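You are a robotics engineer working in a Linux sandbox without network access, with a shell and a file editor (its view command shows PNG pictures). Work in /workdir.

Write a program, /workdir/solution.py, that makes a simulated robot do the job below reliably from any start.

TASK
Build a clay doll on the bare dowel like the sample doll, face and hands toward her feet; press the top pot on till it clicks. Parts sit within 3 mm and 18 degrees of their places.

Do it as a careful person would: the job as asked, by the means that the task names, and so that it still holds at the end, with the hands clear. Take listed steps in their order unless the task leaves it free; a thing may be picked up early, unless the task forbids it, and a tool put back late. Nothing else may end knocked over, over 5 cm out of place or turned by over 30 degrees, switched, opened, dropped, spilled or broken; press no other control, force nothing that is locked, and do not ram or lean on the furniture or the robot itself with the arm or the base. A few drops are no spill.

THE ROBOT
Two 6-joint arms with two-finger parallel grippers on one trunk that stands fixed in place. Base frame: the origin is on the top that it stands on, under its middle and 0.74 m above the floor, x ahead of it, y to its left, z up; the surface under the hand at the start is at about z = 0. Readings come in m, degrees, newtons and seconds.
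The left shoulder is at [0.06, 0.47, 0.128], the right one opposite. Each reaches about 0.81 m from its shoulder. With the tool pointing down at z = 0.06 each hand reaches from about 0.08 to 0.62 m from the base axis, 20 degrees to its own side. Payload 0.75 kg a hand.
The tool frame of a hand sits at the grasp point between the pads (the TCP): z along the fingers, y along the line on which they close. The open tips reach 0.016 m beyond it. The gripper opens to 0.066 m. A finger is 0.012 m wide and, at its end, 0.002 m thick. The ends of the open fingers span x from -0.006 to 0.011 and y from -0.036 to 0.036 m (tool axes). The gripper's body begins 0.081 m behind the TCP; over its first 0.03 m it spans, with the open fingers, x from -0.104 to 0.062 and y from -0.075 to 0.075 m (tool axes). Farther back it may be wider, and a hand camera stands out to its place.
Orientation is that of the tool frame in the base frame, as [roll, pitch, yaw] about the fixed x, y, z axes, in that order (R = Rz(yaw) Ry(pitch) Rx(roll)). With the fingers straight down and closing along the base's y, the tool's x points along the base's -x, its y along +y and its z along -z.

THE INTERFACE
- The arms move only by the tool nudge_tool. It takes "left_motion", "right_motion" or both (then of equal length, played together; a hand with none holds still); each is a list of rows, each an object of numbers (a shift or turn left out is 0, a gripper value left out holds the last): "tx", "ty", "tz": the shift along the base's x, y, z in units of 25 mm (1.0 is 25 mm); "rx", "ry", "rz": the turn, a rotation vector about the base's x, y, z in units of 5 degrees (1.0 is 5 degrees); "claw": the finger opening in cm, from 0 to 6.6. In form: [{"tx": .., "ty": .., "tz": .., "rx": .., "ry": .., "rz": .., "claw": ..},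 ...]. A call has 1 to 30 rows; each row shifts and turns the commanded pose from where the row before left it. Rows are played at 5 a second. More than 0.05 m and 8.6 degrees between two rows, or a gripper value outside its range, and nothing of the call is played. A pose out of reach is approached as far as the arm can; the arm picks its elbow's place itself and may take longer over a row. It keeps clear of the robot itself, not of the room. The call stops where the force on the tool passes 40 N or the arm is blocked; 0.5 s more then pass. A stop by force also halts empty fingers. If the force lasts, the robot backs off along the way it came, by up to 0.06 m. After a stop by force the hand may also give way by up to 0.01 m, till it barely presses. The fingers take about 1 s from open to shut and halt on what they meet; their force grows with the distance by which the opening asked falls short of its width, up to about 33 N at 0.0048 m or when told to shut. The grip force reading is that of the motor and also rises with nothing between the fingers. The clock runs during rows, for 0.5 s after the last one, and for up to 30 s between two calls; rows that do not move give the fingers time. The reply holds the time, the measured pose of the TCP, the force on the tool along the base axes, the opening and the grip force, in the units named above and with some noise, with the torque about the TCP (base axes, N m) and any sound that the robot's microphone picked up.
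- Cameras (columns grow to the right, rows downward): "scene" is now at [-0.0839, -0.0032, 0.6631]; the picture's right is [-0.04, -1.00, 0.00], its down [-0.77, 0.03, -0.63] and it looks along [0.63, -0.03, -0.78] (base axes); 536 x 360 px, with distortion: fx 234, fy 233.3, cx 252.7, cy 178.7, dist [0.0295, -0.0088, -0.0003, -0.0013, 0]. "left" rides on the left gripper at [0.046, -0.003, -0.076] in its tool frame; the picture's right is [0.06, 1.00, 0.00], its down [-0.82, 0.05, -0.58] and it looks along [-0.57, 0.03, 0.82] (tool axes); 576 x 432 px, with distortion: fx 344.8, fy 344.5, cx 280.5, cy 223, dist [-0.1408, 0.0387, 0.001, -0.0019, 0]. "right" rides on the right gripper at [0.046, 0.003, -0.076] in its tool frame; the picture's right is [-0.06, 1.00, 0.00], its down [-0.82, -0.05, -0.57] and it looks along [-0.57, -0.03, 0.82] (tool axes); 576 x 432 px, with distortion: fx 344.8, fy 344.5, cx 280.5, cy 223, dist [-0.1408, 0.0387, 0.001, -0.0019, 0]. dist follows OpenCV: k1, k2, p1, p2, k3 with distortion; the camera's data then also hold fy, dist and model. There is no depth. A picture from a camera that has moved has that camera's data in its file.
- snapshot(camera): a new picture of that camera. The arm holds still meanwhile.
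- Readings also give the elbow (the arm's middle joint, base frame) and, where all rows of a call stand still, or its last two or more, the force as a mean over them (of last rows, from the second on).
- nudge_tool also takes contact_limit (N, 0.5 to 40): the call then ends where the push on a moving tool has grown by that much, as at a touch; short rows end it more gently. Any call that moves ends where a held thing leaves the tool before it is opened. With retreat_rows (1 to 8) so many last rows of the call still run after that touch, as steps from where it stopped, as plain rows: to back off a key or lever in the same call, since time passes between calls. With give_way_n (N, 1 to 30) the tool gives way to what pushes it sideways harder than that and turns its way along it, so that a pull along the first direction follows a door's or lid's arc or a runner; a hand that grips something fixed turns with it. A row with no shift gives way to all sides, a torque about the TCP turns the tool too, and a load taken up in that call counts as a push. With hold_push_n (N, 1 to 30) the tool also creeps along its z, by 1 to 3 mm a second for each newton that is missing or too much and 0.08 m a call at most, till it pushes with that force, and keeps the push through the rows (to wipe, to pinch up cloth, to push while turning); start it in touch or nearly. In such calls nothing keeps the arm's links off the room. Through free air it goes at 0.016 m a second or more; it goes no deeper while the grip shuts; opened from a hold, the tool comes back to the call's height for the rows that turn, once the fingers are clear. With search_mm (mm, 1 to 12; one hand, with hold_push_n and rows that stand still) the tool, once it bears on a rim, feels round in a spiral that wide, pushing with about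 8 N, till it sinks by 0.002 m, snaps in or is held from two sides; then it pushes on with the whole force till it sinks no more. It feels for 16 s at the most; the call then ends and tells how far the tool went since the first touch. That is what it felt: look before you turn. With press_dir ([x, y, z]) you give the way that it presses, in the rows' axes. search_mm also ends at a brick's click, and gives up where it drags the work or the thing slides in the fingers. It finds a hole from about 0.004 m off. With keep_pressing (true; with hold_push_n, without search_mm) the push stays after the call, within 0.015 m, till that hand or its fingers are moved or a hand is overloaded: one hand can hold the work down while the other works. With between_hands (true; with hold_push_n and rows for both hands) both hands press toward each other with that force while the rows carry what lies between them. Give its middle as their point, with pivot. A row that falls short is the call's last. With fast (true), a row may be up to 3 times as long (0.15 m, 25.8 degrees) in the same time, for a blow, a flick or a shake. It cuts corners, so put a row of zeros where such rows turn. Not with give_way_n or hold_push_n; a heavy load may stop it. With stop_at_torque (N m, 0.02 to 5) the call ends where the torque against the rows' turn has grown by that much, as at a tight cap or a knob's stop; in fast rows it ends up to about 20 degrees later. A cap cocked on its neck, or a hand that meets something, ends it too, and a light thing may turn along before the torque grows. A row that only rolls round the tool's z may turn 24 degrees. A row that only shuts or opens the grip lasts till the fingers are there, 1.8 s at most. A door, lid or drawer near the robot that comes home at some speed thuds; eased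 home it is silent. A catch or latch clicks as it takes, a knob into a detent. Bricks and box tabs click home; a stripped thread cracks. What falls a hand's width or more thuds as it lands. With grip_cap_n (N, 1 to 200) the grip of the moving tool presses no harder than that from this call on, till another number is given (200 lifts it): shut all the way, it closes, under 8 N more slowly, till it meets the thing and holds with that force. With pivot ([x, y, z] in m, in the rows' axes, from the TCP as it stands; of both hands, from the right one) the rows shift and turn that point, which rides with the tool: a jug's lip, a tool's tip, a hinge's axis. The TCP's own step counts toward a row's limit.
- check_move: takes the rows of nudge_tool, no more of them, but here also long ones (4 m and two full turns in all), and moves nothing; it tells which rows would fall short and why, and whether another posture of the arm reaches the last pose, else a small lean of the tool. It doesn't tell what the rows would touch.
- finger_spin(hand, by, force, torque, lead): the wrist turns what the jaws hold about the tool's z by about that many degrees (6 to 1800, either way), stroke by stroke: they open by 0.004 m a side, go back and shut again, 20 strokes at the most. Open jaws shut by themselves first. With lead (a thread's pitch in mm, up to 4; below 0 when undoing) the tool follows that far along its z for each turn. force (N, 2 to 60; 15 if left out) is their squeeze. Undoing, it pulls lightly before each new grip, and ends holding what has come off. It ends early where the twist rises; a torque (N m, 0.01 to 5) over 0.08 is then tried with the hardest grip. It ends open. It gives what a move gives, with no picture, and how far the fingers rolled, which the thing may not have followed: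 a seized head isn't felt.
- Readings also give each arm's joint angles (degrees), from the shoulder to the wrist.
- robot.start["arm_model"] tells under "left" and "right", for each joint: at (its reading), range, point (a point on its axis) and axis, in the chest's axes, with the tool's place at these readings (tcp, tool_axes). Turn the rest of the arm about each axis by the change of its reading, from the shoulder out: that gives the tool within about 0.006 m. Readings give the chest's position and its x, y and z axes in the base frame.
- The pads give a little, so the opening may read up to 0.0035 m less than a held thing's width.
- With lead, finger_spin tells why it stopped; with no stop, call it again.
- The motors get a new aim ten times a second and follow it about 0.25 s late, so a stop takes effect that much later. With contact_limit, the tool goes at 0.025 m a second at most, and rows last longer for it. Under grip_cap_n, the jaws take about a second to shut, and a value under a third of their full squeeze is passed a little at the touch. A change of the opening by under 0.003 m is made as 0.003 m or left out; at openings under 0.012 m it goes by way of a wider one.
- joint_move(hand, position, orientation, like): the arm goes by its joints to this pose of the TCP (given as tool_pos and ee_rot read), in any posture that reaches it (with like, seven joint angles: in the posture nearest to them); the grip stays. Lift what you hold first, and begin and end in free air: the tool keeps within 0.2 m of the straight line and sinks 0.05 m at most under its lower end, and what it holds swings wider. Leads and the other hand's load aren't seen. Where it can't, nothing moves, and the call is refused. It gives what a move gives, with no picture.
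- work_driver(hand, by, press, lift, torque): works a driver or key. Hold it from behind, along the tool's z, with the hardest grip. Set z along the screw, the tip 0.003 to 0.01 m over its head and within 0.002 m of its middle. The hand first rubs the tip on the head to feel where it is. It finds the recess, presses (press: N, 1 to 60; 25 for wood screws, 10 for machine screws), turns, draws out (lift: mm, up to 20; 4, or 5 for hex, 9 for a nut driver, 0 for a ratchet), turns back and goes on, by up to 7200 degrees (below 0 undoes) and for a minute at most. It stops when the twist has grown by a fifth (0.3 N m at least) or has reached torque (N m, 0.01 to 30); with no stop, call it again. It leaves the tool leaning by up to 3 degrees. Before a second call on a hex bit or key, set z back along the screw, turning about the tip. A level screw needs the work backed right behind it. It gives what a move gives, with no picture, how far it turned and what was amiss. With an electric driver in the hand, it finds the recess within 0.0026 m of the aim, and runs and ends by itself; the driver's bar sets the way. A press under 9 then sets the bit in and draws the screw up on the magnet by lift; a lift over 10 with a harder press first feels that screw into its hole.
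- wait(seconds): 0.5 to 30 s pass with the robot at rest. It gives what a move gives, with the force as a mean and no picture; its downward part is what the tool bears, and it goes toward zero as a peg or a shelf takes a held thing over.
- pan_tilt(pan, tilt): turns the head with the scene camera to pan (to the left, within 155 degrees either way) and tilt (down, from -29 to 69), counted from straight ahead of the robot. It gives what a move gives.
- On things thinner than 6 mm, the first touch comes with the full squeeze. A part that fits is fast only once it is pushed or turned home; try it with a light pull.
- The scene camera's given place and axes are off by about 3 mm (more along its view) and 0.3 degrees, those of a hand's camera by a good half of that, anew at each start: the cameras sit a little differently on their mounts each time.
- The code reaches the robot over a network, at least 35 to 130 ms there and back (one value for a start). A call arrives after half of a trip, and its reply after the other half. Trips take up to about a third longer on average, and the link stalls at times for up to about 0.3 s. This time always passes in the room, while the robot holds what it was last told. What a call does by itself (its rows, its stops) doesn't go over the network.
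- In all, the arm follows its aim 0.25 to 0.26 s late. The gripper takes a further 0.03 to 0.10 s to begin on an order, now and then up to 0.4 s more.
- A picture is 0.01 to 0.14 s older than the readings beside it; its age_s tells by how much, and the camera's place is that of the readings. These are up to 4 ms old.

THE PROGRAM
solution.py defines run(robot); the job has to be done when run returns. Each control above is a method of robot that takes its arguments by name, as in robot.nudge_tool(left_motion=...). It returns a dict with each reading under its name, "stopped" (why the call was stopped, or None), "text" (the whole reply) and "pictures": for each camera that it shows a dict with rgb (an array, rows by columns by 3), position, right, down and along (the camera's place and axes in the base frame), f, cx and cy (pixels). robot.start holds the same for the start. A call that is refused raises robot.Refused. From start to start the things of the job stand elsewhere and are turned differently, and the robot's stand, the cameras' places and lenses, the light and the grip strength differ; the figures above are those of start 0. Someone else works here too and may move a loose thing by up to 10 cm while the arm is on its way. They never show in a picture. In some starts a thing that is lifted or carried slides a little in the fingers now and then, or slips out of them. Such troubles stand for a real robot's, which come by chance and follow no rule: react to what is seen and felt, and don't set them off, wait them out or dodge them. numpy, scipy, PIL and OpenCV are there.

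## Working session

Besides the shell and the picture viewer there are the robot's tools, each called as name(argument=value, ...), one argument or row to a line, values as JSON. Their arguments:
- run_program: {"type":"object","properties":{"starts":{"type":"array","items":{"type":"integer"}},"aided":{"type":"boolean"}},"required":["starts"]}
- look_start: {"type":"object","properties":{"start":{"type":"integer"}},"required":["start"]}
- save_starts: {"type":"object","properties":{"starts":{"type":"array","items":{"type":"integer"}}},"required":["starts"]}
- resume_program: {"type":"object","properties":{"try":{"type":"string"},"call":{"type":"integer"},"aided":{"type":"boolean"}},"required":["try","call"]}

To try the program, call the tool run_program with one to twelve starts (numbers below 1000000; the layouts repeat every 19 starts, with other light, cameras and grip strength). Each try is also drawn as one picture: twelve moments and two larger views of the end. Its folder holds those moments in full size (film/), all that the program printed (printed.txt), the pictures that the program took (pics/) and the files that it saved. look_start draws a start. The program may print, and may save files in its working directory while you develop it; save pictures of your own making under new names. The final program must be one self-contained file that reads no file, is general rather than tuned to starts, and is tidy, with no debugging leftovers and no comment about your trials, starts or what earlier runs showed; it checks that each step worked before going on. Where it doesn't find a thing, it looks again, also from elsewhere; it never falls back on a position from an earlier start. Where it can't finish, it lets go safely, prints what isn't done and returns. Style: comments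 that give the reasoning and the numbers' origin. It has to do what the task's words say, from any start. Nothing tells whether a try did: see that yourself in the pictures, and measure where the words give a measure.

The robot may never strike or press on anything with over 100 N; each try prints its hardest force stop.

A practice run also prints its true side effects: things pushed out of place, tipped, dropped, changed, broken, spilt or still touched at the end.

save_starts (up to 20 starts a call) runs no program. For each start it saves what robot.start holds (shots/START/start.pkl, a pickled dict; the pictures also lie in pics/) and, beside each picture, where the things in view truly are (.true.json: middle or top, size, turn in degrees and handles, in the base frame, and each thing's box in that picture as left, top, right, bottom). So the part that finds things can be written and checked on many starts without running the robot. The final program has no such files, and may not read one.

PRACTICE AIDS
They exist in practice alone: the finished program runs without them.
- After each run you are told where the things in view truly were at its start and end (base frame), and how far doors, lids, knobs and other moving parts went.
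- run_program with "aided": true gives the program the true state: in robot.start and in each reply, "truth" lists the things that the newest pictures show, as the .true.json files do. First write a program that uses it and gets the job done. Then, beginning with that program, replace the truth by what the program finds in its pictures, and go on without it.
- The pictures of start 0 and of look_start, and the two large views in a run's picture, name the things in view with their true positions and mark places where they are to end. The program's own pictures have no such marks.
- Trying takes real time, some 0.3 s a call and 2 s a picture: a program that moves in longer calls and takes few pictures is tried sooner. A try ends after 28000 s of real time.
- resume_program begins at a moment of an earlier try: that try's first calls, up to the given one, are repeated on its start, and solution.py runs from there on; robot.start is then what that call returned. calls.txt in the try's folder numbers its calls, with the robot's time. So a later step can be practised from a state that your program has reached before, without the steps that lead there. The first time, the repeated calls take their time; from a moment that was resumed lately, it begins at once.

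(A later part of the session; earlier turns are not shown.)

```bash
cd /workdir && cat src/d_arm.py
```

```text
# -------------------------------------------------------------------------------------- arms
OPEN = 66 * MM
# An arm's errors: six joint offsets (sized after the stated 2 to 6 degrees), a small shift and turn
# of the hand, and a shift of the whole arm.
ARM_GIVE = np.r_[np.array([1, 1, 1, 4, 4, 4]) * DEG, leeway(3, 3, 0.25, 0.01), np.full(3, 12 * MM)]
# Measured by moving each joint to and fro: how far it trails its command for friction, and how far
# it yields to a torque (per N m).
TRAIL = np.array([0.22, 0.5, 0.45, 0.08, 0.05, 0.2]) * DEG
YIELD = np.array([0, 0.15, 0.14, 0.5, 0.3, 0]) * DEG


class Trouble(Exception):
    """A step did not work."""


def sag(side, q, push=0):
    """What to add to joint commands for the arm's weight (masses usual for such an arm) and a push down."""
    elbow, wrist, tool = links(side, q + np.vstack([np.zeros(6), 1e-4 * np.eye(6)]))
    energy = 9.81 * (0.77 * elbow[:, 2, 3] + 0.63 * wrist[:, 2, 3] + 0.6 * (tool @ [-0.025, 0, -0.09, 1])[:, 2])
    energy -= push * tool[:, 2, 3]
    return YIELD * (energy[1:] - energy[0]) / 1e-4


def rows_for(step):
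    """A step of the tool as rows for the robot, in its units and within its 50 mm and 8.6 degrees a row."""
    count = int(max(norm(step[:3]) / 0.049, norm(step[3:]) / (8.5 * DEG))) + 1
    step = step / count / np.repeat([0.025, 5 * DEG], 3)
    return [dict(zip(("tx", "ty", "tz", "rx", "ry", "rz"), map(float, step)))] * count


def spaced(start, end, count):
    return np.linspace(np.array(start, float), np.array(end, float), count)


def hand_balls(opening):
    """The hand as balls (x, y, z, radius) in the tool frame, from its stated extent and pictures of it."""
    blade = np.vstack([spaced(tip, root, 9) for tip, root in zip(FINGER[:4], FINGER[4:])])
    blade = np.vstack([np.c_[blade, np.zeros(len(blade))], spaced((-8, 20, -66, 17), (15, 20, -66, 17), 2)])
    blade[:, 1] += opening / 2 / MM
    return MM * np.vstack([
        blade, blade * [1, -1, 1, 1],
        spaced((-8, -62, -96, 15), (-8, 62, -96, 15), 7), spaced((10, -62, -96, 15), (10, 62, -96, 15), 7),  # rail
        spaced((54, -12, -72, 2), (54, 12, -72, 2), 4), spaced((60, -12, -83, 2), (60, 12, -83, 2), 4),      # camera
        spaced((40, 0, -90, 17), (25, 0, -110, 17), 2),
        spaced((-102, -20, -97, 2), (-102, 20, -97, 2), 7), spaced((-90, -10, -113, 14), (-90, 10, -113, 14), 3),
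        spaced((-75, 0, -122, 22), (-35, 0, -120, 22), 3),                                      # housing on top
        spaced((0, 0, -125, 34), (0, 0, -200, 34), 4)])                                         # motor and wrist


class Arm:
    """One arm: its readings, its calibration and moves that allow for its soft joints.

    Joint angles are always those of the readings; tool poses are always the true ones.
    """

    def __init__(self, robot, side):
        self.robot, self.side = robot, side
        self.errors, self.calibrated = np.zeros(len(ARM_GIVE)), False
        self.tint, self.held = None, None           # `held` is a Thing posed in the tool frame
        self.clicked = False
        self.read(robot.start)
        self.mount = self.told_mount = inv(self.reading) @ View(robot.start["pictures"][side], 1).told
        self.take_rest()

    def read(self, reply):
        axes = Rotation.from_euler("xyz", reply[self.side + "_ee_rot"], degrees=True).as_matrix()
        self.reading = pose_of(reply[self.side + "_tool_pos"], axes)
        self.q = joints_for(self.side, self.reading)
        self.opening = reply[self.side + "_grip_width"]
        self.clicked |= bool(re.search("heard:.*(snap|click)", reply.get("text", "")))
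        self.reply = reply

    def tool_at(self, q, errors=None):
        errors = self.errors if errors is None else errors
        return shift(*errors[12:]) @ links(self.side, q + errors[:6])[2] @ moved(np.eye(4), errors[6:12])

    def joints_at(self, T):
        nominal = shift(*-self.errors[12:]) @ T @ inv(moved(np.eye(4), self.errors[6:12]))
        return joints_for(self.side, nominal) - self.errors[:6]

    @property
    def tool(self):
        return self.tool_at(self.q)

    @property
    def lean(self):
        """How far the held part is from upright."""
        return tilt_of(self.tool @ self.held.pose)

    def camera_sway(self, q):
        """How the camera's pose depends on each of the arm's errors."""
        here = self.tool_at(q) @ self.mount
        return np.transpose([step_to(here, self.tool_at(q, self.errors + e) @ self.mount) / 1e-5
                             for e in 1e-5 * np.eye(len(self.errors))])

    def balls(self, q, opening=None, held=None):
        """Centres (..., n, 3) and radii of balls that cover the hand, what it holds and the links."""
        hand = hand_balls(self.opening if opening is None else opening)
        if held:
            hand = np.vstack([hand, np.c_[apply(held.pose, RIMS[held.name]), np.zeros(len(RIMS[held.name]))]])
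        elbow, wrist, _ = links(self.side, q + self.errors[:6])
        limbs = np.concatenate([apply(wrist, spaced((0, 0, 0), (0, 0, -FOREARM), 6)),
                                apply(elbow, spaced((-UPPER_ARM[0], 0, 0), np.negative(UPPER_ARM), 6)[:3])], -2)
        centres = np.concatenate([apply(self.tool_at(q), hand[:, :3]), limbs + self.errors[12:]], -2)
        return centres, np.r_[hand[:, 3], np.full(9, 0.04)]

    def play(self, goals, claw=None, push=None):
        """Move through joint goals, one a row, each led by the friction and sag expected there.

        `push` is a new force straight down, in newtons, which the rows build up evenly.
        """
        rows, pushes = [], np.linspace(self.push, self.push if push is None else push, len(goals) + 1)[1:]
        for q, self.push in zip(goals, pushes):
            self.way = np.where(np.abs(q - self.goal) > 0.02 * DEG, np.sign(q - self.goal), self.way)
            self.goal = q
            pose = links(self.side, q + self.bias + self.way * TRAIL + sag(self.side, q, self.push))[2]
            rows += rows_for(step_to(self.command, pose))
            self.command = pose
        rows.append({"tx": 0.0} if claw is None else {"claw": float(np.clip(claw * 100, 0, 6.6))})
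        for first in range(0, len(rows), 30):
            try:
                self.read(self.robot.nudge_tool(**{self.side + "_motion": rows[first:first + 30]}))
                stopped = self.reply["stopped"]
            except self.robot.Refused as refusal:
                stopped = refusal
            if stopped:
                self.take_rest()
                raise Trouble(f"the {self.side} arm was stopped: {stopped}")

    def may_reach(self, pose):
        """Whether the robot, which keeps clear of itself, would let the tool go straight to a pose."""
        q = self.joints_at(pose)
        if np.isnan(q).any():
            return False
        rows = rows_for(step_to(self.reading, links(self.side, q)[2]))
        return "fall short" not in self.robot.check_move(**{self.side + "_motion": rows})["text"]

    def take_rest(self):
        """Assume that the robot aims at the pose that it is in."""
        self.goal, self.bias, self.way, self.push = self.q, np.zeros(6), np.zeros(6), 0
        self.command = links(self.side, self.q + sag(self.side, self.q))[2]

    def follow(self, waypoints, pace=0.03):
        """Run through joint waypoints at `pace` metres a row, easing in and out."""
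        path = np.vstack([spaced(a, b, 40)[1:] for a, b in zip([self.goal, *waypoints], waypoints)])
        path = np.vstack([self.goal, path])
        tools = self.tool_at(path)
        turns = Rotation.from_matrix(tools[1:, :3, :3] @ np.swapaxes(tools[:-1, :3, :3], 1, 2)).magnitude()
        effort = np.max([norm(np.diff(tools[:, :3, 3], axis=0), axis=1) / pace, turns / (pace * 200 * DEG),
                         np.abs(np.diff(path, axis=0)).max(1) / (pace * 300 * DEG)], 0)
        run = np.r_[0, np.cumsum(effort + 1e-9)]
        strides = np.r_[0.5, np.ones(int(run[-1])), 0.5, 0.2]
        stops = np.cumsum(strides) / strides.sum() * run[-1]
        self.play(np.transpose([np.interp(stops, run, joint) for joint in path.T]))

    def line(self, start, end, stride):
        """Joint goals for a straight move of the tool, `stride` metres apart."""
        step = step_to(start, end)
        count = int(max(norm(step[:3]) / stride, norm(step[3:]) / (stride * 250 * DEG))) + 1
        return self.joints_at(np.array([moved(start, step * k / count) for k in range(1, count + 1)]))

    def slide(self, end, stride=0.008, push=None):
        goals = self.line(self.tool_at(self.goal), end, stride)
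        if np.isnan(goals).any():
            raise Trouble("a straight move is out of reach")
        self.play(goals, push=push)

    def rise(self, height):
        """Lift the hand by the shoulder, which is never out of reach, and bend a nearly stretched elbow."""
        lift = max(0, height - self.tool[2, 3]) / norm(self.tool[:2, 3] - SHOULDERS[self.side][:2, 3])
        bend = max(0, 45 * DEG - self.q[2])
        self.follow([self.goal + [0, -lift - bend / 2, bend, 0, -bend / 2, 0]], 0.02)

    def take_stock(self):
        """In free air, a shortfall beyond what friction explains shows that the robot's aim is not ours.

        That is so after a move that the robot cut short.
        """
        off = step_to(links(self.side, self.goal)[2], self.reading)
        note("stock", "", off / np.repeat([MM, DEG], 3))
        if norm(off[:3]) > 8 * MM or norm(off[3:]) > 2 * DEG:
            self.command = moved(self.command, off)
            self.play([self.goal] * 2)

    def learn(self):
        """Fold most of what the joints fell short by into the commands to come."""
        self.bias += 0.8 * (self.goal - self.q)

    def trim(self, point, place, across, within=0.6 * MM):
        """Bring a point of the tool frame to a place, as well as can be along the weighted directions `across`.

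        Joints 4 and 5 alone do it: they have the least friction, so they follow a correction of a
        fraction of a millimetre.
        """
        nudges = np.array([np.zeros(6), [0, 0, 0, 1, 0, -np.cos(self.q[4])], [0, 0, 0, 0, 1, 0]])
        for _ in range(3):
            offs = (place - (self.tool_at(self.q + 1e-4 * nudges) @ np.r_[point, 1])[:, :3]) @ np.transpose(across)
            J = (offs[0] - offs[1:]).T / 1e-4
            step = np.linalg.solve(J.T @ J + 0.04 ** 2 * np.eye(2), J.T @ offs[0])
            if norm(J @ step) < 0.9 * within:
                break
            self.bias += min(0.8, 2.5 * MM / norm(J @ step)) * step @ nudges[1:]
            self.play([self.goal])
        # That has changed the height; the goal follows, while the command stays as it is.
        aim = self.tool_at(self.goal)
        there = self.joints_at(raised(aim, self.tool[2, 3] - aim[2, 3]))
        if not np.isnan(there).any():
            self.bias, self.goal = self.bias + self.goal - there, there
        return norm((place - (self.tool @ np.r_[point, 1])[:3]) @ np.transpose(across))  # note

    def creep(self, end, stride=0.003):
        """Move slowly to a pose, and learn on the way what it takes to get there to a millimetre."""
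        self.learn()
        self.slide(end, stride)

    def bear_down(self, end, most, stride=0.003):
        """Creep straight down, turning what the last move fell short by into a push of `most` N at most.

        Aiming the soft arm ever deeper would also push sideways, and tip the loose stand.
        """
        aim = self.tool_at(self.goal)
        lag = self.tool[2, 3] - aim[2, 3]
        give = self.tool[2, 3] - self.tool_at(self.q + sag(self.side, self.q, 1) - sag(self.side, self.q))[2, 3]
        self.bias += 0.8 * np.nan_to_num(self.joints_at(raised(aim, lag)) - self.q)
        if end[2, 3] > aim[2, 3] - MM:      # a tiny step may reverse a joint, and its friction with it
            end = aim
        self.slide(end, stride, np.clip(self.push + min(0.8 * lag / give, 5), -5, most))

    def relax(self):
        """Stop pushing, and stay where the tool has got to."""
        self.goal, self.way = self.q, np.zeros(6)
        self.play([self.goal] * (1 + int(abs(self.push) / 5)), push=0)

    def grip(self, opening):
        self.play([], claw=opening)

    def feels(self, name):
        """Whether the shut fingers are as far apart as they can be with that part between them."""
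        return self.opening > 0.55 * GRIPS[name][2] * MM

    def view(self, picture):
        view = View(picture, 1 if self.tint is None else self.tint)
        view.arm, view.q = self, joints_for(self.side, view.told @ inv(self.told_mount))
        view.give = leeway(0.3, 0.3, 0.08, 0.08)     # what the error model leaves unexplained
        view.hand = Thing("fingers", np.eye(4), pieces=fingers(self.opening))
        return view

    def find_mount(self, views):
        """Place the camera on the hand by where the fingers show in its pictures."""
        found = []
        for view in views:
            hand, others = view.hand, view.things
            hand.pose = hand.home = view.pose @ inv(self.mount)
            hand.give, view.things = leeway(4, 4, 0.01, 0.01), [hand]
            adjust([view], [hand], (20, 10, 5, 2))
            found.append((inv(hand.pose) @ view.pose)[:3, 3])
            view.things, view.slack = others, np.zeros(6)
        self.mount = pose_of(np.median(found, 0), self.mount[:3, :3])

    def snapshot(self):
        return self.view(self.robot.snapshot(camera=self.side)["pictures"][self.side])


def rims(name):
    """A few points round a part that stand for it when it is carried."""
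    points = np.vstack([piece.points for piece in SHAPES[name]])
    ways = rings([(0.3, -1), (1, -1), (1, 0), (1, 1)], 8)
    return points[np.unique((points @ ways.T).argmax(0))]


RIMS = {name: rims(name) for name in ORDER}
```

```bash
cd /workdir && cat src/e_bench.py
```

```text
# ------------------------------------------------------------------------------------- bench
RADII = dict(zip(ORDER, np.array([28.5, 24.3, 17, 12.5, 19.5, 15, 21.5, 15]) * MM))
# The robot's own fixed parts as upright cylinders (x, y, radius, bottom, top), measured in the scene
# picture: the camera pole with its foot, and each arm's plate, turret and shoulder.
FIXTURES = [(-0.02, 0, 0.052, 0, 0.09), (-0.035, 0, 0.04, 0, 0.75)] + [
    (0.06, y, radius, 0, top) for y in (-0.47, 0.47) for radius, top in ((0.11, 0.015), (0.068, 0.085), (0.048, 0.17))]
# The robot holds a hand back from wider zones, by its own reckoning of where that is; fitted to check_move's answers.
KEEP_OUT = [(-0.005, 0, 0.065, 0, 0.06), (-0.02, 0, 0.04, 0, 0.75)] + [
    (0.06, y, radius, 0, top) for y in (-0.47, 0.47) for radius, top in ((0.125, 0.05), (0.115, 0.1), (0.05, 0.2))]
WALL = 0.64                                 # a wall stands just beyond the left arm's plate
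TABLE_END = 0.17                            # the table runs on at least this far from the board's middle
RESTS = {"right": shift(0.30, -0.50, 0.30) @ pointing(0, 70 * DEG),
         "left": shift(0.30, 0.50, 0.30) @ pointing(0, 70 * DEG)}
SIGHT = np.array([-np.sin(19 * DEG), 0, np.cos(19 * DEG)])     # from a hand's camera, past the fingertips


def cylinders(thing):
    """Upright cylinders that cover a thing; of the stand, without the parts on it."""
    x, y, z = thing.pose[:3, 3]
    if thing.name == "stand":
        feet = thing.pose @ [36 * MM, 0, 21 * MM, 1]
        return [(x, y, 45 * MM, 0, z + BASE_HEIGHT), (*feet[:2], 13 * MM, 0, feet[2]), (x, y, 3 * MM, 0, z + DOWEL_TOP)]
    if thing.name == "sample":              # a card leans on its base
        return [(x, y, 58 * MM, 0, z + 32 * MM), (x, y, 33 * MM, 0, z + 228 * MM)]
    points = apply(thing.pose, RIMS[thing.name])
    low, high = points.min(0), points.max(0)
    middle = (low + high)[:2] / 2
    return [(*middle, norm(points[:, :2] - middle, axis=1).max(), low[2], high[2])]


def distance(points, cylinder, worth=1):
    """Signed distance of points (x, y, z) from a cylinder; the height above its top counts `worth` times."""
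    (x, y, z), (cx, cy, radius, bottom, top) = points, cylinder
    beside, above = np.hypot(x - cx, y - cy) - radius, np.maximum((z - top) * worth, bottom - z)
    return np.hypot(beside.clip(0), above.clip(0)) + np.maximum(beside, above).clip(None, 0)


class Bench:
    """What is known about the work place, and the ways of looking at it and moving about in it."""

    def __init__(self, robot):
        self.robot = robot
        self.right, self.left = self.arms = [Arm(robot, "right"), Arm(robot, "left")]
        self.tint = self.board = self.stand = self.sample = self.overview = None
        self.parts = {}                     # loose parts by name
        self.stacked = 0                    # how many parts sit in their places
        self.threaded = False               # whether the next one is on the dowel
        self.stand_known = False            # whether the stand has been measured since it last moved
        self.shunned = []                   # arms and tool poses with which a grip has failed
        self.gazes = [{"pan": pan, "tilt": tilt} for pan, tilt in ((0, 58), (0, 66), (20, 55), (-20, 55))]
        self.random = np.random.default_rng(0)

    @property
    def things(self):
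        return [t for t in (self.board, self.stand, self.sample, *self.parts.values()) if t]

    @property
    def stack(self):
        return [Thing(name, raised(self.stand.pose, SEATS[name])) for name in ORDER[:self.stacked]]

    def dress_stand(self, without=None):
        """Give the stand's shape the parts that are on it, but for one that is dealt with on its own."""
        self.stand.pieces = doll(self.stacked, without) + dowel(self.stacked + (without in ORDER[self.stacked:]))
        self.parts = {name: part for name, part in self.parts.items() if name not in ORDER[:self.stacked]}

    def ground(self, points):
        """Height of the board or the table under the points."""
        local = (points[..., :2] - self.board.pose[:2, 3]) @ self.board.pose[:2, :2]
        return np.where((np.abs(local) < BOARD[:2] / 2).all(-1), BOARD[2], 0)

    def level(self, places, radius):
        """Whether there is no edge of the board within `radius` of the places."""
        return np.ptp(self.ground(places[..., None, :2] + rings([(radius, 0)], 12)[:, :2]), axis=-1) == 0

    # ------------------------------------------------------------------------------- moving

    def obstacles(self, ignore=None):
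        things = [t for t in self.things[1:] + self.stack if not ignore or t.name != ignore.name]
        return FIXTURES + [c for thing in things for c in cylinders(thing)]

    def clearance(self, arm, q, opening=None, held=None, ignore=None, close=False):
        """Least distance of the arm from anything, for each set of joint angles; -1 out of range.

        In `close` work the other arm rests and the fingers are placed by sight, so that a millimetre
        above what a part rests on is as good as a centimetre elsewhere.
        """
        valid = ((q > JOINTS_LOW) & (q < JOINTS_HIGH)).all(-1)
        result = np.full(valid.shape, -1.0)
        centres, radii = arm.balls(q[valid], opening, held)
        x, y, z = np.moveaxis(np.float32(centres), -1, 0)
        worth = np.where((radii == 0) & close, 15, 1)
        if self.stand is None:              # nothing seen yet: all but the upper arm stays above the dolls
            gap = np.where(np.arange(len(radii)) < len(radii) - 3, z - 0.24, 1)
        else:
            local = np.abs((centres[..., :2] - self.board.pose[:2, 3]) @ self.board.pose[:2, :2]) - BOARD[:2] / 2
            gap = np.minimum(z * worth, np.maximum(local.max(-1), (z - BOARD[2]) * worth))
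        gap = np.minimum(gap, WALL - y)
        for cylinder in self.obstacles(ignore):
            on_stand = self.stand and norm(self.stand.pose[:2, 3] - cylinder[:2]) < 10 * MM
            gap = np.minimum(gap, distance((x, y, z), cylinder, worth if on_stand else 1))
        other = self.left if arm is self.right else self.right
        others, other_radii = other.balls(other.joints_at(RESTS[other.side]) if close else other.q)
        bulky, mine = other_radii > 0.02, radii > 0.012
        apart = norm(centres[:, mine, None] - others[bulky], axis=-1) - other_radii[bulky] - 0.06
        gap[:, mine] = np.minimum(gap[:, mine], apart.min(-1))
        hand = hand_balls(arm.opening if opening is None else opening)
        reckoned = np.moveaxis(np.float32(apply(links(arm.side, q[valid])[2], hand[:, :3])), -1, 0)
        leave = (np.min([distance(reckoned, zone) for zone in KEEP_OUT], 0) - hand[:, 3]).min(-1)
        # Those zones are drawn up to 12 mm too wide, so their rim is worth a try as a last resort.
        result[valid] = np.minimum((gap - radii).min(-1), np.maximum(2 * leave, (leave + 12 * MM) / 4))
        return result

    def route(self, arm, goal):
        """Joint waypoints that keep clear of everything: the shortest way through a few trial postures."""
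        def clear(q):
            return self.clearance(arm, q, held=arm.held)

        ends = np.array([arm.goal.clip(JOINTS_LOW + 0.001, JOINTS_HIGH - 0.001), goal])
        tools = arm.tool_at(ends)
        nodes = np.vstack([[*arm.joints_at(raised(tools, height)), *ends - [0, 3 * height, 0, 0, 0, 0]]
                           for height in (0.03, 0.07, 0.14, 0.22)])
        wide = 0.02 if arm.calibrated else 0.04
        for spread, margin in ((0.5, wide), (1, wide), (1, wide / 2), (1.5, wide / 2), (1, wide / 4)):
            steps = self.random.normal([0, 0, 0.14, 0, 0, 0], spread * np.array([0.05, 0.05, 0.08, 0.3, 0.3, 0.3]), (40, 6))
            between = ends[0] + self.random.random((40, 1)) * (ends[1] - ends[0])
            nodes = np.vstack([nodes, arm.joints_at(np.array([moved(T, step) for T in tools for step in steps])),
                               between + self.random.normal(0, 0.3 * spread, (40, 6))])
            margins = np.minimum(margin, clear(ends) - 2 * MM)
            every = np.vstack([ends, nodes[clear(nodes) > margin]])
            cost = norm((every[:, None] - every) * [1, 1, 0.8, 0.3, 0.4, 0.15], axis=-1) + 0.02
            passed = set()
            for _ in range(400):
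                lengths, before = dijkstra(cost, indices=1, return_predecessors=True)
                if not np.isfinite(lengths[0]):
                    break
                path = [0]
                while path[-1] != 1:
                    path.append(before[path[-1]])
                for a, b in set(zip(path, path[1:])) - passed:
                    q = spaced(every[a], every[b], int(cost[a, b] / 0.025) + 3)
                    way = np.linspace(0, cost[a, b], len(q))
                    # Close to either end the margin need not be wider than it is at that end.
                    need = np.minimum(margins[0] + 0.1 * way if a == 0 else margin,
                                      margins[1] + 0.1 * way[::-1] if b == 1 else margin)
                    if (clear(q) < np.minimum(need, margin)).any():
                        cost[a, b] = cost[b, a] = np.inf
                        break
                    passed.add((a, b))
                else:
                    return list(every[path[1:]])
        raise Trouble(f"no free way for the {arm.side} arm")

    def travel(self, arm, pose):
        goal = arm.joints_at(pose)
        if np.isnan(goal).any():
            raise Trouble(f"a place is out of the {arm.side} arm's reach")
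        if np.abs(goal - arm.goal).max() > 0.1 * DEG:
            arm.bias = np.zeros(6)
            arm.follow(self.route(arm, goal), 0.02 if arm.held else 0.032)
            arm.take_stock()

    def rest(self, arm):
        self.travel(arm, RESTS[arm.side])

    def lookouts(self, arm, target, distances, pitches, margin):
        """Free tool poses, and their joint angles, from which the camera has a clear sight of the target."""
        headings = bearing(target - SHOULDERS[arm.side][:3, 3]) + np.arange(-180, 180, 15) * DEG
        axes = pointing(*(a.ravel() for a in np.meshgrid(headings, np.array(pitches) * DEG)))
        poses = np.vstack([shift(*target) @ axes @ shift(*-(arm.mount[:3, 3] + d * SIGHT)) for d in distances])
        q = arm.joints_at(poses)
        good = self.clearance(arm, q, OPEN) > margin
        rays = target + np.linspace(0.1, 1, 20)[:, None] * ((poses @ arm.mount)[:, None, :3, 3] - target)
        for x, y, radius, _, top in FIXTURES + [c for thing in [self.sample, *self.stack] for c in cylinders(thing)]:
            if np.hypot(target[0] - x, target[1] - y) > radius:
                good &= ~((np.hypot(rays[..., 0] - x, rays[..., 1] - y) < radius + 0.015) & (rays[..., 2] < top)).any(1)
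        return poses[good], q[good]

    # ------------------------------------------------------------------------------ looking

    def look(self, arm=None):
        """A new picture from an arm's camera, or else the scene camera's."""
        view = arm.snapshot() if arm else View(self.robot.snapshot(camera="scene")["pictures"]["scene"],
                                               1 if self.tint is None else self.tint)
        view.things = self.things
        if not arm:
            view.things = view.things + [self.body(a) for a in self.arms]
            if self.overview:
                view.slack = self.overview.slack
        return view

    @staticmethod
    def body(arm):
        """The arm as a thing that hides others from the scene camera."""
        centres, radii = arm.balls(arm.q)
        around = rings([(0, -1), (1, -0.5), (1, 0.5), (0, 1)], 6)
        cloud = (centres[:, None] + (radii[:, None, None] + 0.015) * around) / MM
        return Thing("arm", np.eye(4), pieces=[Piece("black", np.vstack(cloud[span]))
                                               for span in (slice(0, -9), slice(-9, -3), slice(-4, None))])

    def spot(self, name, views, near=None, within=0.15):
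        """The likeliest place of a thing's foot, by its colours in all of the views, and its score."""
        places = GRID if near is None else GRID[norm(GRID - near[:2], axis=1) < within]
        for x, y, radius, _, _ in FIXTURES:
            places = places[np.hypot(places[:, 0] - x, places[:, 1] - y) > radius]
        feet = np.c_[places, self.ground(places)]
        total, count = np.zeros(len(feet)), np.zeros(len(feet))
        for view in views:
            index, drawn = view.paint([t for t in view.things + self.things if t.name not in ("board", name)])
            hidden = cv2.dilate(np.uint8(index >= 0), np.ones((5, 5), np.uint8)) > 0

            def blob(colour, height, radius):
                return spot_scores(view, colour, feet + [0, 0, height], radius, hidden)

            stack = {"sample": ORDER, "stand": ORDER[:self.stacked]}.get(name)
            if stack:
                score = np.mean([blob(SHAPES[n][0].colour, SEATS[n] + HEIGHTS[n] / 2, RADII[n])
                                 for n in stack if n not in ("necklace", "head", "pad")], 0)
            elif name == "stand":
                score = blob("white", BASE_HEIGHT, 42 * MM) + np.nan_to_num(np.mean(
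                    [blob("wood", height, 4 * MM) for height in (0.04, 0.07, 0.1, 0.13, 0.16, 0.19)], 0))
            else:
                score = blob(SHAPES[name][0].colour, HEIGHTS[name] / 2, RADII[name])
                if name == "head":          # black alone might be a shadow
                    score = 2 * np.sqrt(score.clip(0) * blob("tan", HEIGHTS[name] / 2, RADII[name]).clip(0.02))
            total, count = total + np.nan_to_num(score), count + np.isfinite(score)
        score = total / np.maximum(count, 1)
        return feet[score.argmax()], score.max()

    def survey(self):
        """Raise the arms out of the way and find the board, the two stands and the parts."""
        self.tint = self.board = self.stand = self.sample = None
        self.parts = {}
        for arm in self.arms:
            arm.rise(0.29)
        for arm in self.arms:
            self.rest(arm)
        self.robot.pan_tilt(**self.gazes[0])
        self.gazes.append(self.gazes.pop(0))            # a second survey looks from another angle
        view = self.look()
        self.board = Thing("board", find_board(view), leeway(10, 0.2, 0.05, 3))
        self.tint = median_colour(view, apply(self.board.pose, 0.9 * SHAPES["board"][0].points))
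        view.balance(self.tint)
        foot, sample_score = self.spot("sample", [view])
        self.sample = Thing("sample", shift(*foot), STANDING)
        foot, stand_score = self.spot("stand", [view], self.board.pose[:3, 3], 0.3)
        if min(sample_score, stand_score) < 0.2:
            raise Trouble("the stand and the sample doll were not found")
        self.stand = Thing("stand", shift(*foot), STANDING)
        # The boldest colours first: each part found is masked out for the fainter ones.
        for name in ("frill", "skirt", "large pot", "pad", "bodice", "small pot", "head", "necklace"):
            foot, score = self.spot(name, [view])
            if score > 0.25:
                self.parts[name] = Thing(name, shift(*foot), leeway(10, 3, 8, 90))
        view.things = self.things + view.things[-2:]
        self.overview = view

    def calibrate(self, arm, count=8):
        """Find an arm's errors from pictures of the bench taken in postures that differ widely."""
        nearest = self.stand if arm is self.right else self.sample
        found = [self.lookouts(arm, target, (0.22, 0.30), (45, 60, 75, 90, 105), 0.045)
                 for target in (self.stand.pose[:3, 3] + [0, 0, 0.04], nearest.pose[:3, 3] + [0, 0, 0.09])]
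        poses, q = (np.concatenate(column) for column in zip(*found))
        chosen = [np.abs(q - q.mean(0)).sum(1).argmin()] if len(q) else []
        while len(chosen) < min(count, len(q)):
            chosen.append(norm((q[:, None] - q[chosen]) * [1, 2, 2, 0.7, 1, 0.5], axis=-1).min(1).argmax())
        views = []
        for k in sorted(chosen, key=lambda k: q[k, 5]):
            with suppress(Trouble):
                self.travel(arm, poses[k])
                views.append(self.look(arm))
        if len(views) < count / 2 or not self.fit_arm(arm, views):
            arm.errors = np.zeros(len(ARM_GIVE))
            if not self.right.calibrated:   # then the survey itself is in doubt
                self.overview = None
            raise Trouble(f"the {arm.side} arm's pictures did not fit the bench")
        arm.calibrated = True

    def fit_arm(self, arm, views):
        top = apply(self.board.pose, SHAPES["board"][0].points * [0.8, 0.9, 1])
        greys = [median_colour(view, top, view.paint(view.things)[0] > 0) for view in views]
        arm.tint = np.median([grey for grey in greys if grey is not None], 0)
        for view in views:
            view.balance(arm.tint)
        arm.find_mount(views)
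        marks = [t for t in self.things if t.name not in FACING]
        if self.right.calibrated:           # the second arm joins the first one's frame
            marks, views_too = [t for t in marks if t.name not in ORDER], []
            for thing in marks:
                thing.home, thing.give = thing.pose, leeway(0.5, 0.2, 0.05, 1)
        else:
            views_too = [self.overview]
            adjust(views_too, marks, (4, 3, 2))
        for reaches in ((20, 14), (14, 10, 7)):
            for view in views:
                view.slack = np.zeros(6)
                view.turn_onto(self.things)
            adjust(views_too + views, marks, reaches, arm)
        shares = adjust(views_too + views, marks, (5, 3, 2, 2), arm)
        note("calibrated", arm.side, np.array([shares[t] for t in marks]) * 100, arm.errors[:6] / DEG)
        return min(shares[self.stand], shares[self.sample]) > 0.3
```

```bash
cd /workdir && cat src/f_find.py
```

```text
# ------------------------------------------------------------------------------ finding parts
# Leeway of a part in the tool frame: just as it was taken, and after it has slid.
TAKEN = np.array([0.7 * MM, 1 * MM, 0.7 * MM, 3 * DEG, 0.1 * DEG, 3 * DEG])
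SLID = np.array([3 * MM, 1 * MM, 3 * MM, 4 * DEG, 8 * DEG, 4 * DEG])


def attitudes(name):
    """The ways in which a part may lie, each with a factor that favours the likelier ones."""
    own = spins(18 if name in FACING else 1)
    ways = [(T, 1.0) for T in own]
    ways += [(H @ turn(1, 17 * DEG) @ inv(H) @ T, 0.97) for H in spins(6) for T in own[::2]]   # on the board's edge
    ways += [(H @ turn(1, np.pi / 2) @ T, 0.95) for H in spins(15) for T in own[::3]]
    if HEIGHTS[name] > 10 * MM:             # the flat rings are the same either way up
        ways += [(turn(1, np.pi) @ T, 0.93) for T in own[::2]]
    return ways


def resting(name, turned):
    """The pose of a part, turned so, that rests on the ground over the origin."""
    lowest = apply(turned, RIMS[name])[:, 2].min()
    return shift(*-turned[:2, 2] * HEIGHTS[name] / 2, -lowest) @ turned


class Swatch:
    """How well the pixels of a view fit the colours of one kind of thing."""

    def __init__(self, view, thing):
        self.view = view
        self.colours = sorted({piece.colour for piece in thing.pieces})
        own = apply(inv(view.pose), thing.centre[None])[0]
        self.pixel = own[2] / view.f
        others = [t for t in view.things if t.name not in ("board", "fingers", thing.name)]
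        ahead = [norm(thing.centre[:2] - view.pose[:2, 3]) - norm(t.pose[:2, 3] - view.pose[:2, 3]) for t in others]
        nearer = [t for t, by in zip(others, ahead) if by > 10 * MM]
        self.around = [t for t in others if t.name == "stand" and norm(t.pose[:2, 3] - thing.pose[:2, 3]) < 10 * MM]
        glare = ramp(view.hsv[..., 1], 0.45, 0.25) * ramp(view.hsv[..., 2], 1.5, 2)       # tells nothing either way
        shows = (view.inside & (view.paint(nearer)[0] < 0)) * (1 - glare)
        self.maps = np.dstack([(likeness(view.hsv, colour) - 0.35) * shows for colour in self.colours])

    def agreement(self, thing, offsets):
        """Area on which the thing's colours are borne out, less that on which they are not, for each offset."""
        index, drawn = self.view.paint([thing] + self.around)
        layer = np.array([self.colours.index(p.colour) if t is thing else -1 for t, p, _, _ in drawn] + [-1])
        stride = max(1, round(1.2 * MM / self.pixel))
        layers = layer[index[::stride, ::stride]]
        v, u = np.nonzero(layers >= 0)
        moves = self.view.project(thing.centre + offsets) - self.view.project(thing.centre[None])
        uv = np.clip(np.round(np.c_[u, v] * stride + moves[:, None]), 0, self.view.size - 1).astype(int)
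        return self.maps[uv[..., 1], uv[..., 0], layers[v, u]].sum(1) * (stride * self.pixel) ** 2


def refit(views, thing, reaches):
    """Put a thing in the views in place of its namesake and fit it; returns the share of its outline found."""
    for view in views:
        view.things = [t for t in view.things if t.name != thing.name] + [thing]
        view.slack = np.zeros(6)
    return adjust(views, [thing], reaches)[thing]


def best_fit(views, trials, offsets, reaches):
    """Of many trial poses (thing, factor), the one that fits the views best once it is refined.

    Returns it with the share of its outline that was found.
    """
    swatches = [Swatch(view, trials[0][0]) for view in views]
    merits = []
    for thing, factor in trials:
        scores = sum(swatch.agreement(thing, offsets) for swatch in swatches)
        thing.pose = thing.home = shift(*offsets[scores.argmax()]) @ thing.pose
        merits.append(scores.max() * factor)
    results = {}
    for k in np.argsort(merits)[::-1][:5]:
        thing, factor = trials[k]
        share = refit(views, thing, reaches)
        results[thing] = sum(swatch.agreement(thing, np.zeros((1, 3)))[0] for swatch in swatches) * factor * (1 + share)
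    best = max(results, key=results.get)
    return best, refit(views, best, reaches[-3:]) if results[best] > 0 else 0


def lattice(reach, step, axes):
    """Offsets on a square grid in the plane of two axes."""
    steps = np.arange(-reach, reach + step / 2, step)
    offsets = np.zeros((len(steps) ** 2, 3))
    offsets[:, axes] = np.stack(np.meshgrid(steps, steps), -1).reshape(-1, 2)
    return offsets


class Finder(Bench):
    """Finds out exactly how the parts lie, on the bench and in the hand."""

    def refresh(self):
        """Follow up, in a scene picture, things that are plainly no longer where they were."""
        view = self.look()
        for thing in self.things[1:]:
            if thing.name in ORDER[self.stacked:self.stacked + self.threaded]:
                continue
            foot, score = self.spot(thing.name, [view], thing.centre, 0.13)
            if score > 0.3 and self.spot(thing.name, [view], thing.centre, 0.015)[1] < score / 2:
                note("moved", thing.name, thing.pose[:3, 3] / MM, foot / MM, score)
                thing.pose = thing.home = shift(*foot) @ turn(2, bearing(thing.pose[:, 0]))
                self.stand_known &= thing is not self.stand

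    def search(self, name):
        """Look for a part all over the bench: with the scene camera, then from above with each hand's."""
        self.parts.pop(name, None)
        for arm in self.arms:
            self.rest(arm)
        foot, score = self.spot(name, [self.look()])
        for arm, x, y in ((self.right, 0.35, -0.25), (self.right, 0.1, -0.25), (self.right, 0.4, 0),
                          (self.left, 0.35, 0.25), (self.left, 0.1, 0.25)):
            if score > 0.25:
                break
            views = self.inspect(arm, np.array([x, y, 0]), (0.32, 0.4), 1)
            foot, score = self.spot(name, views) if views else (foot, 0)
        if score <= 0.25:
            raise Trouble(f"the {name} was not found")
        self.parts[name] = Thing(name, shift(*foot))

    def inspect(self, arm, target, distances, count, pitches=(55, 70, 85, 100)):
        """Up to `count` pictures of a place, from the nearest postures that differ by 30 degrees in their sight."""
        self.engage(arm)
        if arm.opening < OPEN - 2 * MM:     # the fingers hide least when they are wide open
            arm.grip(OPEN)
        poses, q = self.lookouts(arm, target, distances, pitches, 0.025)
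        sights = poses[:, :3, :3] @ SIGHT
        views, open_to_try = [], np.ones(len(q), bool)
        while len(views) < count and open_to_try.any():
            effort = norm((q - arm.goal) * [1, 1, 1, 0.6, 0.6, 0.4], axis=1)
            k = np.flatnonzero(open_to_try)[effort[open_to_try].argmin()]
            open_to_try &= sights @ sights[k] < np.cos(30 * DEG)
            self.travel(arm, poses[k])
            views.append(self.look(arm))
        return views

    def engage(self, arm):
        """Get the other arm out of the way and this one ready."""
        self.rest(self.left if arm is self.right else self.right)
        if not arm.calibrated:
            self.calibrate(arm)

    def locate(self, name):
        """Measure the pose of a loose part from two close pictures."""
        for _ in range(4):
            if name not in self.parts:
                self.search(name)
            aim = self.parts[name].centre
            views = self.inspect(self.right, aim, (0.17, 0.23), 2)
            if len(views) < 2:
                views = self.inspect(self.left, aim, (0.17, 0.23), 2) or views
            foot, score = self.spot(name, views, aim, 0.13)
            if score < 0.2:
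                del self.parts[name]
            elif norm(foot[:2] - aim[:2]) > 0.035:
                self.parts[name] = Thing(name, shift(*foot))
            elif self.pose_part(name, views, foot):
                return self.parts[name]
            else:
                del self.parts[name]
        raise Trouble(f"the {name} could not be made out")

    def pose_part(self, name, views, foot):
        trials = [(Thing(name, shift(*foot) @ resting(name, T), LOOSE), factor) for T, factor in attitudes(name)]
        part, share = best_fit(views, trials, lattice(9 * MM, 1.5 * MM, [0, 1]), (10, 7, 5, 3, 2))
        if tilt_of(part.pose) < 30 * DEG:   # it stands flat, unless it plainly leans on the board's edge
            level = self.level(part.centre, RADII[name] + 4 * MM)
            height = self.ground(part.centre) if level else BOARD[2] * (part.pose[2, 3] > BOARD[2] / 2)
            flat = Thing(name, upright(part.pose, height), leeway(5, 0.5, 0.05, 10))
            flat_share = refit(views, flat, (7, 5, 3, 2))
            if level or flat_share > share - 0.06 or tilt_of(part.pose) < 3 * DEG:
                part, share = flat, flat_share
        self.parts[name] = part
        note("posed", name, part, share, views)
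        return share > 0.4

    def fit_stand(self, views, reaches, others=()):
        """Fit the stand's place; its feet are out of sight from close by, so its turn is kept."""
        self.stand.home = upright(self.stand.pose, self.ground(self.stand.centre))
        self.stand.give = leeway(3, 1, 0.05, 0.01)
        return adjust(views, [self.stand, *others], reaches)

    def check_stand(self):
        """Measure the stand's place, and the way that its feet point; returns the pictures."""
        stand = self.stand
        for side in (0, -120 * DEG, 120 * DEG):         # the feet may be hidden behind the skirt
            toes = stand.pose @ turn(2, side) @ [48 * MM, 0, 0.03, 1]
            views = self.inspect(self.right, toes[:3], (0.22, 0.28), 2, (50, 60))
            foot, score = self.spot("stand", views, stand.centre, 0.13)
            if score > 0.3 and norm(foot[:2] - stand.centre[:2]) > 12 * MM:
                stand.pose = shift(*foot) @ turn(2, bearing(stand.pose[:, 0]))
            if not views or self.fit_stand(views, (20, 12, 8, 4, 2))[stand] < 0.3:
                continue
            whole, stand.pieces = stand.pieces, [piece for piece in stand.pieces if piece not in FEET]
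            trials = [(Thing("feet", stand.pose @ T, leeway(0.3, 0.5, 0.05, 10), FEET), 0.85 + 0.15 * T[0, 0])
                      for T in spins(45)]
            feet, share = best_fit(views, trials, np.zeros((1, 3)), (7, 5, 3, 2))
            note("feet", "stand", feet, share, views)
            stand.pieces = whole
            for view in views:
                view.things.remove(next(t for t in view.things if t.name == "feet"))
            if share > 0.4:
                stand.pose = shift(*stand.pose[:3, 3]) @ turn(2, bearing(feet.pose[:, 0]))
                self.stand_known = True
                return views
        raise Trouble("the stand and its feet could not be made out")

    def find_on_dowel(self, name, views):
        """Measure how a part sits on the dowel; None if it is not there."""
        seat = raised(self.stand.pose, SEATS[name])
        trials = [(Thing(name, seat @ T, leeway(2, 4, 4, 15)), 1) for T in spins(24 if name in FACING else 1)]
        heights = [0] if name in ORDER[:self.stacked] else np.arange(0, DOWEL_TOP - SEATS[name], 2 * MM)
        self.dress_stand(without=name)
        part, _ = best_fit(views, trials, np.outer(heights, [0, 0, 1]), (10, 7, 5, 3, 2))
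        self.fit_stand(views, (10, 7, 5, 3, 2))
        part.home, part.give = shift(*self.stand.pose[:2, 3] - part.home[:2, 3], 0) @ part.home, leeway(0.5, 4, 4, 15)
        share = refit(views, part, (5, 3, 2))
        note("placed", name, part, share, views)
        self.dress_stand()
        for view in views:
            view.things = [t for t in view.things if t.name not in ORDER[:self.stacked]]
        return part if share > 0.35 else None

    def measure_held(self, arm, view):
        """Update the pose of the held part in the tool frame; returns by how much its mouth has moved.

        The part's distance and its turn about the line of the pads hardly show in its outline, and
        its pose on the bench tells them better.  So that is kept unless the part has plainly slid.
        """
        held, close, before = arm.held, view.in_hand(), arm.held.pose
        reaches = 16, 10, 6, 4, 2, 2
        share = refit([close], held, reaches[3:])
        slid = [Thing(held.name, before, give) for give in (SLID * [1, 1, 1, 1, 0.01, 1], SLID, SLID)]
        fits = [(thing, refit([close], thing, some)) for thing, some in zip(slid, (reaches, reaches[2:], reaches))]
        if max(share, *(fit[1] for fit in fits)) < 0.5:
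            about = shift(*(before[:3, 3] + before[:3, 2] * GRIPS[held.name][0] * MM))
            trials = [(Thing(held.name, about @ turn(1, angle) @ inv(about) @ before, SLID), 1)
                      for angle in np.arange(-48, 49, 8) * DEG]
            fits.append(best_fit([close], trials, lattice(15 * MM, 1.5 * MM, [0, 2]), reaches))
        other, other_share = max(fits, key=lambda fit: fit[1])
        note("fits", held.name, share, np.array([fit[1] for fit in fits]) * 100, step_to(held.pose, other.pose) / np.repeat([MM, DEG], 3))
        if other_share > share + 0.08:
            held.pose, held.home, share = other.pose, other.pose, other_share
        note("held", held.name, held, share, [close], arm)
        if share < 0.3:
            held.pose = before
            raise Trouble(f"the {held.name} is not in the hand as it should be")
        return norm(step_to(before, held.pose)[:3])
```

```bash
cd /workdir && cat src/g_plan.py
```

```text
# ----------------------------------------------------------------------------- planning grips
# The fingers close across a part's axis, so that they centre it.  For each part, in mm and degrees:
# the height of the grip (where the part is widest), how far beyond the TCP the pads meet it (low
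# grips need the very tips), its width, and the best pitch of the hand.  The pitch is a trade: the
# housing on top of the hand has to pass the dowel, the camera underneath has to clear the table.
GRIPS = {"skirt": (10, 9, 57, 36), "frill": (6, 11, 49, 37), "bodice": (20, 5, 47, 48), "necklace": (5, 11, 24, 55),
         "head": (18.4, 6, 39.5, 50), "pad": (5, 11, 30, 55), "large pot": (13.4, 7, 42.5, 50),
         "small pot": (10, 9, 29.5, 60)}
PITCHES = np.array([32, 35, 38, 41, 45, 50, 55, 60, 66, 73, 81, 90]) * DEG
AZIMUTHS = np.arange(-180, 180, 10) * DEG
# The bodice is held by its shoulders or between hands and back; the fingers have to pass the head's bun.
SIDES = {"bodice": AZIMUTHS[::9], "head": AZIMUTHS[np.abs(np.sin(AZIMUTHS)) < 0.66]}
BACK_OFF = shift(0, 0, -45 * MM)            # the hand comes and goes along its fingers
LIFT, HOVER = 25 * MM, 28 * MM
DROP = 3 * MM                               # a part that hangs high in the fingers may settle by this much
ENOUGH, AMPLE = 5 * MM, 22 * MM             # clearances


def opening_for(name):
    return min(OPEN, (GRIPS[name][2] + 20) * MM)


def grasps(name, pitches=PITCHES, azimuths=None):
    """Tool poses in the part's frame, by pitch and azimuth."""
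    height, depth = np.array(GRIPS[name][:2]) * MM
    azimuths = SIDES.get(name, AZIMUTHS) if azimuths is None else azimuths
    pinch = np.array([3.3 * MM, 0, depth])
    x, _, z = FINGER[0] * MM - pinch        # the fingers' lowest corner stays 1.5 mm above the part's underside
    poses = np.array([shift(0, 0, max(height, 1.5 * MM + z * np.sin(pitch) + x * np.cos(pitch)))
                      @ pointing(azimuths, np.full(len(azimuths), pitch)) @ shift(*-pinch) for pitch in pitches])
    if name == "bodice":                    # the fingers close on the middle between its arms and its back
        across = poses[..., :3, 1]
        extent = across @ np.vstack([piece.points for piece in SHAPES[name]]).T
        poses[..., :3, 3] += across * (extent.max(-1) + extent.min(-1))[..., None] / 2
        poses[..., 2, 3] += 5 * MM * (np.abs(across[..., 0]) > 0.95)            # up by its hands
    return poses


def any_grasps(part):
    """Grasps from all round and either way up.  A lying bodice has to be taken as it has rolled."""
    rolled = part.name == "bodice" and tilt_of(part.pose) > 30 * DEG
    return grasps(part.name, np.r_[PITCHES, np.arange(100, 390, 12) * DEG], AZIMUTHS if rolled else None).reshape(-1, 4, 4)


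class Planner(Finder):
    """Chooses grips that work both where a part is taken and where it has to go."""

    def room(self, arm, poses, name, ignore=None):
        """The least clearance over the first axis of `poses`; 10 degrees to a joint's limit count as 2 cm."""
        result = np.where((poses[0, ..., 2, 2] < -0.2) & (np.abs(poses[0, ..., 2, 1]) < 0.5), AMPLE, -1)   # from above
        for q in arm.joints_at(poses):
            free = result > 0
            spare = ENOUGH + 0.1 * np.nan_to_num(np.minimum(q - JOINTS_LOW, JOINTS_HIGH - q)[free].min(-1))
            gap = self.clearance(arm, q[free], opening_for(name), ignore=ignore, close=True)
            result[free] = np.min([result[free], spare, gap], 0)
        return result

    def room_on_bench(self, arm, tools, part):
        way = np.array([tools, tools @ BACK_OFF, raised(tools, LIFT), tools @ shift(0, 0, -20 * MM)])
        room = self.room(arm, way, part.name, part)
        for failed in (tool for its_arm, tool in self.shunned if its_arm is arm):
            alike = np.sum(tools[..., :3, :3] * failed[:3, :3], (-1, -2)) > 1 + 2 * np.cos(9 * DEG)
            near = norm(tools[..., :3, 3] - failed[:3, 3], axis=-1) < 0.02
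            room = np.where(alike & near, room / 20, room)
        return room

    def room_on_dowel(self, arm, grips, name):
        heights = np.linspace(SEATS[name], DOWEL_TOP + HOVER, 6)
        way = [raised(self.stand.pose, height) @ grips for height in heights]
        return self.room(arm, np.array(way + [way[0] @ BACK_OFF]), name)

    def final_grasps(self, name):
        """For each arm, the grasps of a part that leave room on the way down the dowel, with that room."""
        grips, finals = grasps(name), {}
        for arm in self.arms:
            room = self.room_on_dowel(arm, grips, name)
            if name not in FACING:          # a round part may go on with any side to the front
                room = np.broadcast_to(room.max(1, keepdims=True), room.shape)
            liking = np.broadcast_to(-0.3 * MM * np.abs(PITCHES / DEG - GRIPS[name][3])[:, None], room.shape)
            finals[arm] = grips[room > ENOUGH], room[room > ENOUGH], liking[room > ENOUGH]
        return finals

    def best_final(self, arm, part, finals):
        """The best of the final grasps for a part as it lies, and its room (below ENOUGH: there is none)."""
        grips, room, liking = finals[arm]
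        if not len(grips):
            return None, -1
        here = self.room_on_bench(arm, part.pose @ grips, part)
        both = np.minimum(here, room)
        best = np.where(both > ENOUGH, both + 0.2 * (here + room) + liking, -1).argmax()
        return grips[best], both[best]

    def fingertips(self, part):
        """An arm, and its pose in the part's frame with the tips of the fingers on top of the part.

        A steep hand in line with the arm puts the least twist on the soft wrist.
        """
        headings, pitches = (a.ravel() for a in np.meshgrid(AZIMUTHS, PITCHES[:-2]))
        poses = shift(0, 0, HEIGHTS[part.name]) @ pointing(headings, pitches) @ shift(*-FINGER[0] * MM)
        places = [raised(self.stand.pose, height) for height in (SEATS[part.name], part.pose[2, 3] + HOVER)]
        for arm in self.arms:
            way = np.array([place @ poses @ back for place in places for back in (np.eye(4), BACK_OFF)])
            room = self.room(arm, way, part.name, part)
            twist = np.nan_to_num(np.abs(arm.joints_at(way[0])[:, 3]))
            if room.max() > ENOUGH:
                return arm, poses[np.where(room > ENOUGH, room + 0.02 * (pitches - twist), -1).argmax()]
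        raise Trouble(f"no way to press on the {part.name}")

    def turning_grip(self, part, angle):
        """An arm, its grasp of a seated part, and the steps in which it can turn that by `angle` or some of it."""
        grips = grasps(part.name).reshape(-1, 4, 4)
        for share in (1, 0.6, 0.3):
            turns = turn(2, np.linspace(0, share * angle, int(abs(share * angle) / (4 * DEG)) + 2))
            way = np.array([part.pose @ T @ grips @ back for T in turns[[0, -1]] for back in (np.eye(4), BACK_OFF)])
            for arm in self.arms:
                room = self.room(arm, way, part.name, part)
                if room.max() > MM:         # the parts above are slimmer than their cylinders
                    return arm, grips[room.argmax()], turns
        raise Trouble(f"no way to turn the {part.name}")

    def heading_on_dowel(self, arm):
        """The turn of the held part about the dowel that leaves the hand most room, or None."""
        name, grip = arm.held.name, inv(arm.held.pose)
        yaws = np.array([0, -3, 3, -6, 6]) * DEG if name in FACING else AZIMUTHS
        room = self.room_on_dowel(arm, turn(2, yaws) @ raised(grip, DROP), name)
        if name in FACING:
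            merit = np.minimum(room, 2 * ENOUGH) - 0.02 * np.abs(yaws)
        else:                               # among the roomy headings, the one with the wrist least twisted
            q = arm.joints_at(raised(self.stand.pose, DOWEL_TOP) @ turn(2, yaws) @ grip)
            merit = room - 0.004 * np.nan_to_num(np.abs(q[:, 3]) + np.abs(q[:, 4] - 55 * DEG))
        best = np.where(room > 0.6 * ENOUGH, merit, -1).argmax()
        return yaws[best] if room[best] > 0.6 * ENOUGH else None

    def passes_down(self, arm, yaw):
        """Whether there is still room for the way down the dowel, with the part as it now sits in the hand."""
        return self.room_on_dowel(arm, turn(2, np.array([yaw])) @ raised(inv(arm.held.pose), DROP), arm.held.name)[0] > 0

    def free_places(self, part):
        """Flat places with space for a part, 4 cm apart; the roomy ones in the middle of the right arm's field first."""
        radius = norm(RIMS[part.name][:, :2], axis=1).max()
        places = GRID[::9][(GRID[::9, 0] > 0.1) & (GRID[::9, 0] + radius < self.board.pose[0, 3] + TABLE_END)]
        space = np.min([norm(places - [x, y], axis=1) - r - radius for x, y, r, _, _ in self.obstacles(part)], 0)
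        merit = np.minimum(space, 0.06) - 0.15 * norm(places - [0.3, -0.15], axis=1)
        merit[~self.level(places, radius + 5 * MM) | (space < 0.015) | (np.abs(places[:, 1]) > 0.4)] = -1
        while merit.max() > -1:
            place = places[merit.argmax()]
            merit[norm(places - place, axis=1) < 0.04] = -1
            yield shift(*place, self.ground(place))

    def prospect(self, part, finals):
        """What a part's pose is worth: the room for a final grasp, or less than ENOUGH if it needs another move."""
        if tilt_of(part.pose) < DEG:
            return max(0.9 * ENOUGH, *(self.best_final(arm, part, finals)[1] for arm in self.arms))
        righting = part.pose @ grasps(part.name, PITCHES[:4], AZIMUTHS if part.name == "bodice" else None)
        return 0.8 * ENOUGH / AMPLE * max(0, self.room_on_bench(self.right, righting, part).max())

    def staging(self, arm, part, grip, finals):
        """The most promising pose in which `arm` can put the part down (or None), and its prospect.

        That is upright if the grip allows it, else tipped about the line of the pads onto its side or head.
        """
        best, pads = (None, -1), grip[:3, 1] * [1, 1, 0] / norm(grip[:2, 1])
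        tips = np.vstack([finger.points for finger in fingers(opening_for(part.name))])
        for angle, goal in ((0, 3 * ENOUGH), (90, 0.7 * ENOUGH), (-90, 0.7 * ENOUGH), (180, 0)):
            ways = turn(2, AZIMUTHS[::2]) @ resting(part.name, moved(np.eye(4), np.r_[0, 0, 0, angle * DEG * pads]))
            # If the fingertips reach lower than the part, it has to fall that last little way.
            fall, tried = np.clip(1.5 * MM - apply(ways[0] @ grip, tips)[:, 2].min(), 0, 3 * DROP), 0
            for place in self.free_places(part) if (ways[0] @ grip)[2, 2] < -0.45 else []:
                if tried == 20 or best[1] >= goal:
                    break
                room = self.room_on_bench(arm, raised(place @ ways @ grip, fall), part)
                tried += room.max() > ENOUGH
                for k in np.argsort(-room)[:len(ways) if angle or part.name in FACING else 1]:
                    if room[k] > max(best[1], ENOUGH) and best[1] < goal:
                        worth = min(room[k], self.prospect(Thing(part.name, place @ ways[k]), finals))
                        best = max(best, (raised(place @ ways[k], fall), worth), key=lambda pair: pair[1])
        return best

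    def choose(self, part):
        """An arm and a grasp for a part: one that can go on to the dowel, or else one that can move it."""
        finals = self.final_grasps(part.name)
        for arm in self.arms:
            grip, room = self.best_final(arm, part, finals)
            if room > ENOUGH:
                return arm, grip
        grips = any_grasps(part)
        tools, best = part.pose @ grips, (0, None, None)
        # A hand about 65 degrees steep is surest, with the fingers level.
        awkward = 0.01 * np.abs(np.arcsin(-tools[:, 2, 2].clip(-1, 1)) - 65 * DEG) + 0.03 * np.abs(tools[:, 2, 1])
        for arm in self.arms:
            room = self.room_on_bench(arm, tools, part)
            merit = np.where(room > 0, np.minimum(room, room * 5 - 4 * ENOUGH) - awkward, -1)
            while merit.max() > -1 and best[0] < 2 * ENOUGH:
                k = merit.argmax()
                merit[np.sum(tools[:, :3, :3] * tools[k, :3, :3], (1, 2)) > 1 + 2 * np.cos(25 * DEG)] = -1
                place, then = self.staging(arm, part, grips[k], finals)
                if place is not None:
                    worth = min(room[k], ENOUGH) + min(then, ENOUGH)
                    best = max(best, (worth, arm, grips[k]), key=lambda entry: entry[0])
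        if best[1] is None:
            raise Trouble(f"no way to grip the {part.name}")
        return best[1:]
```

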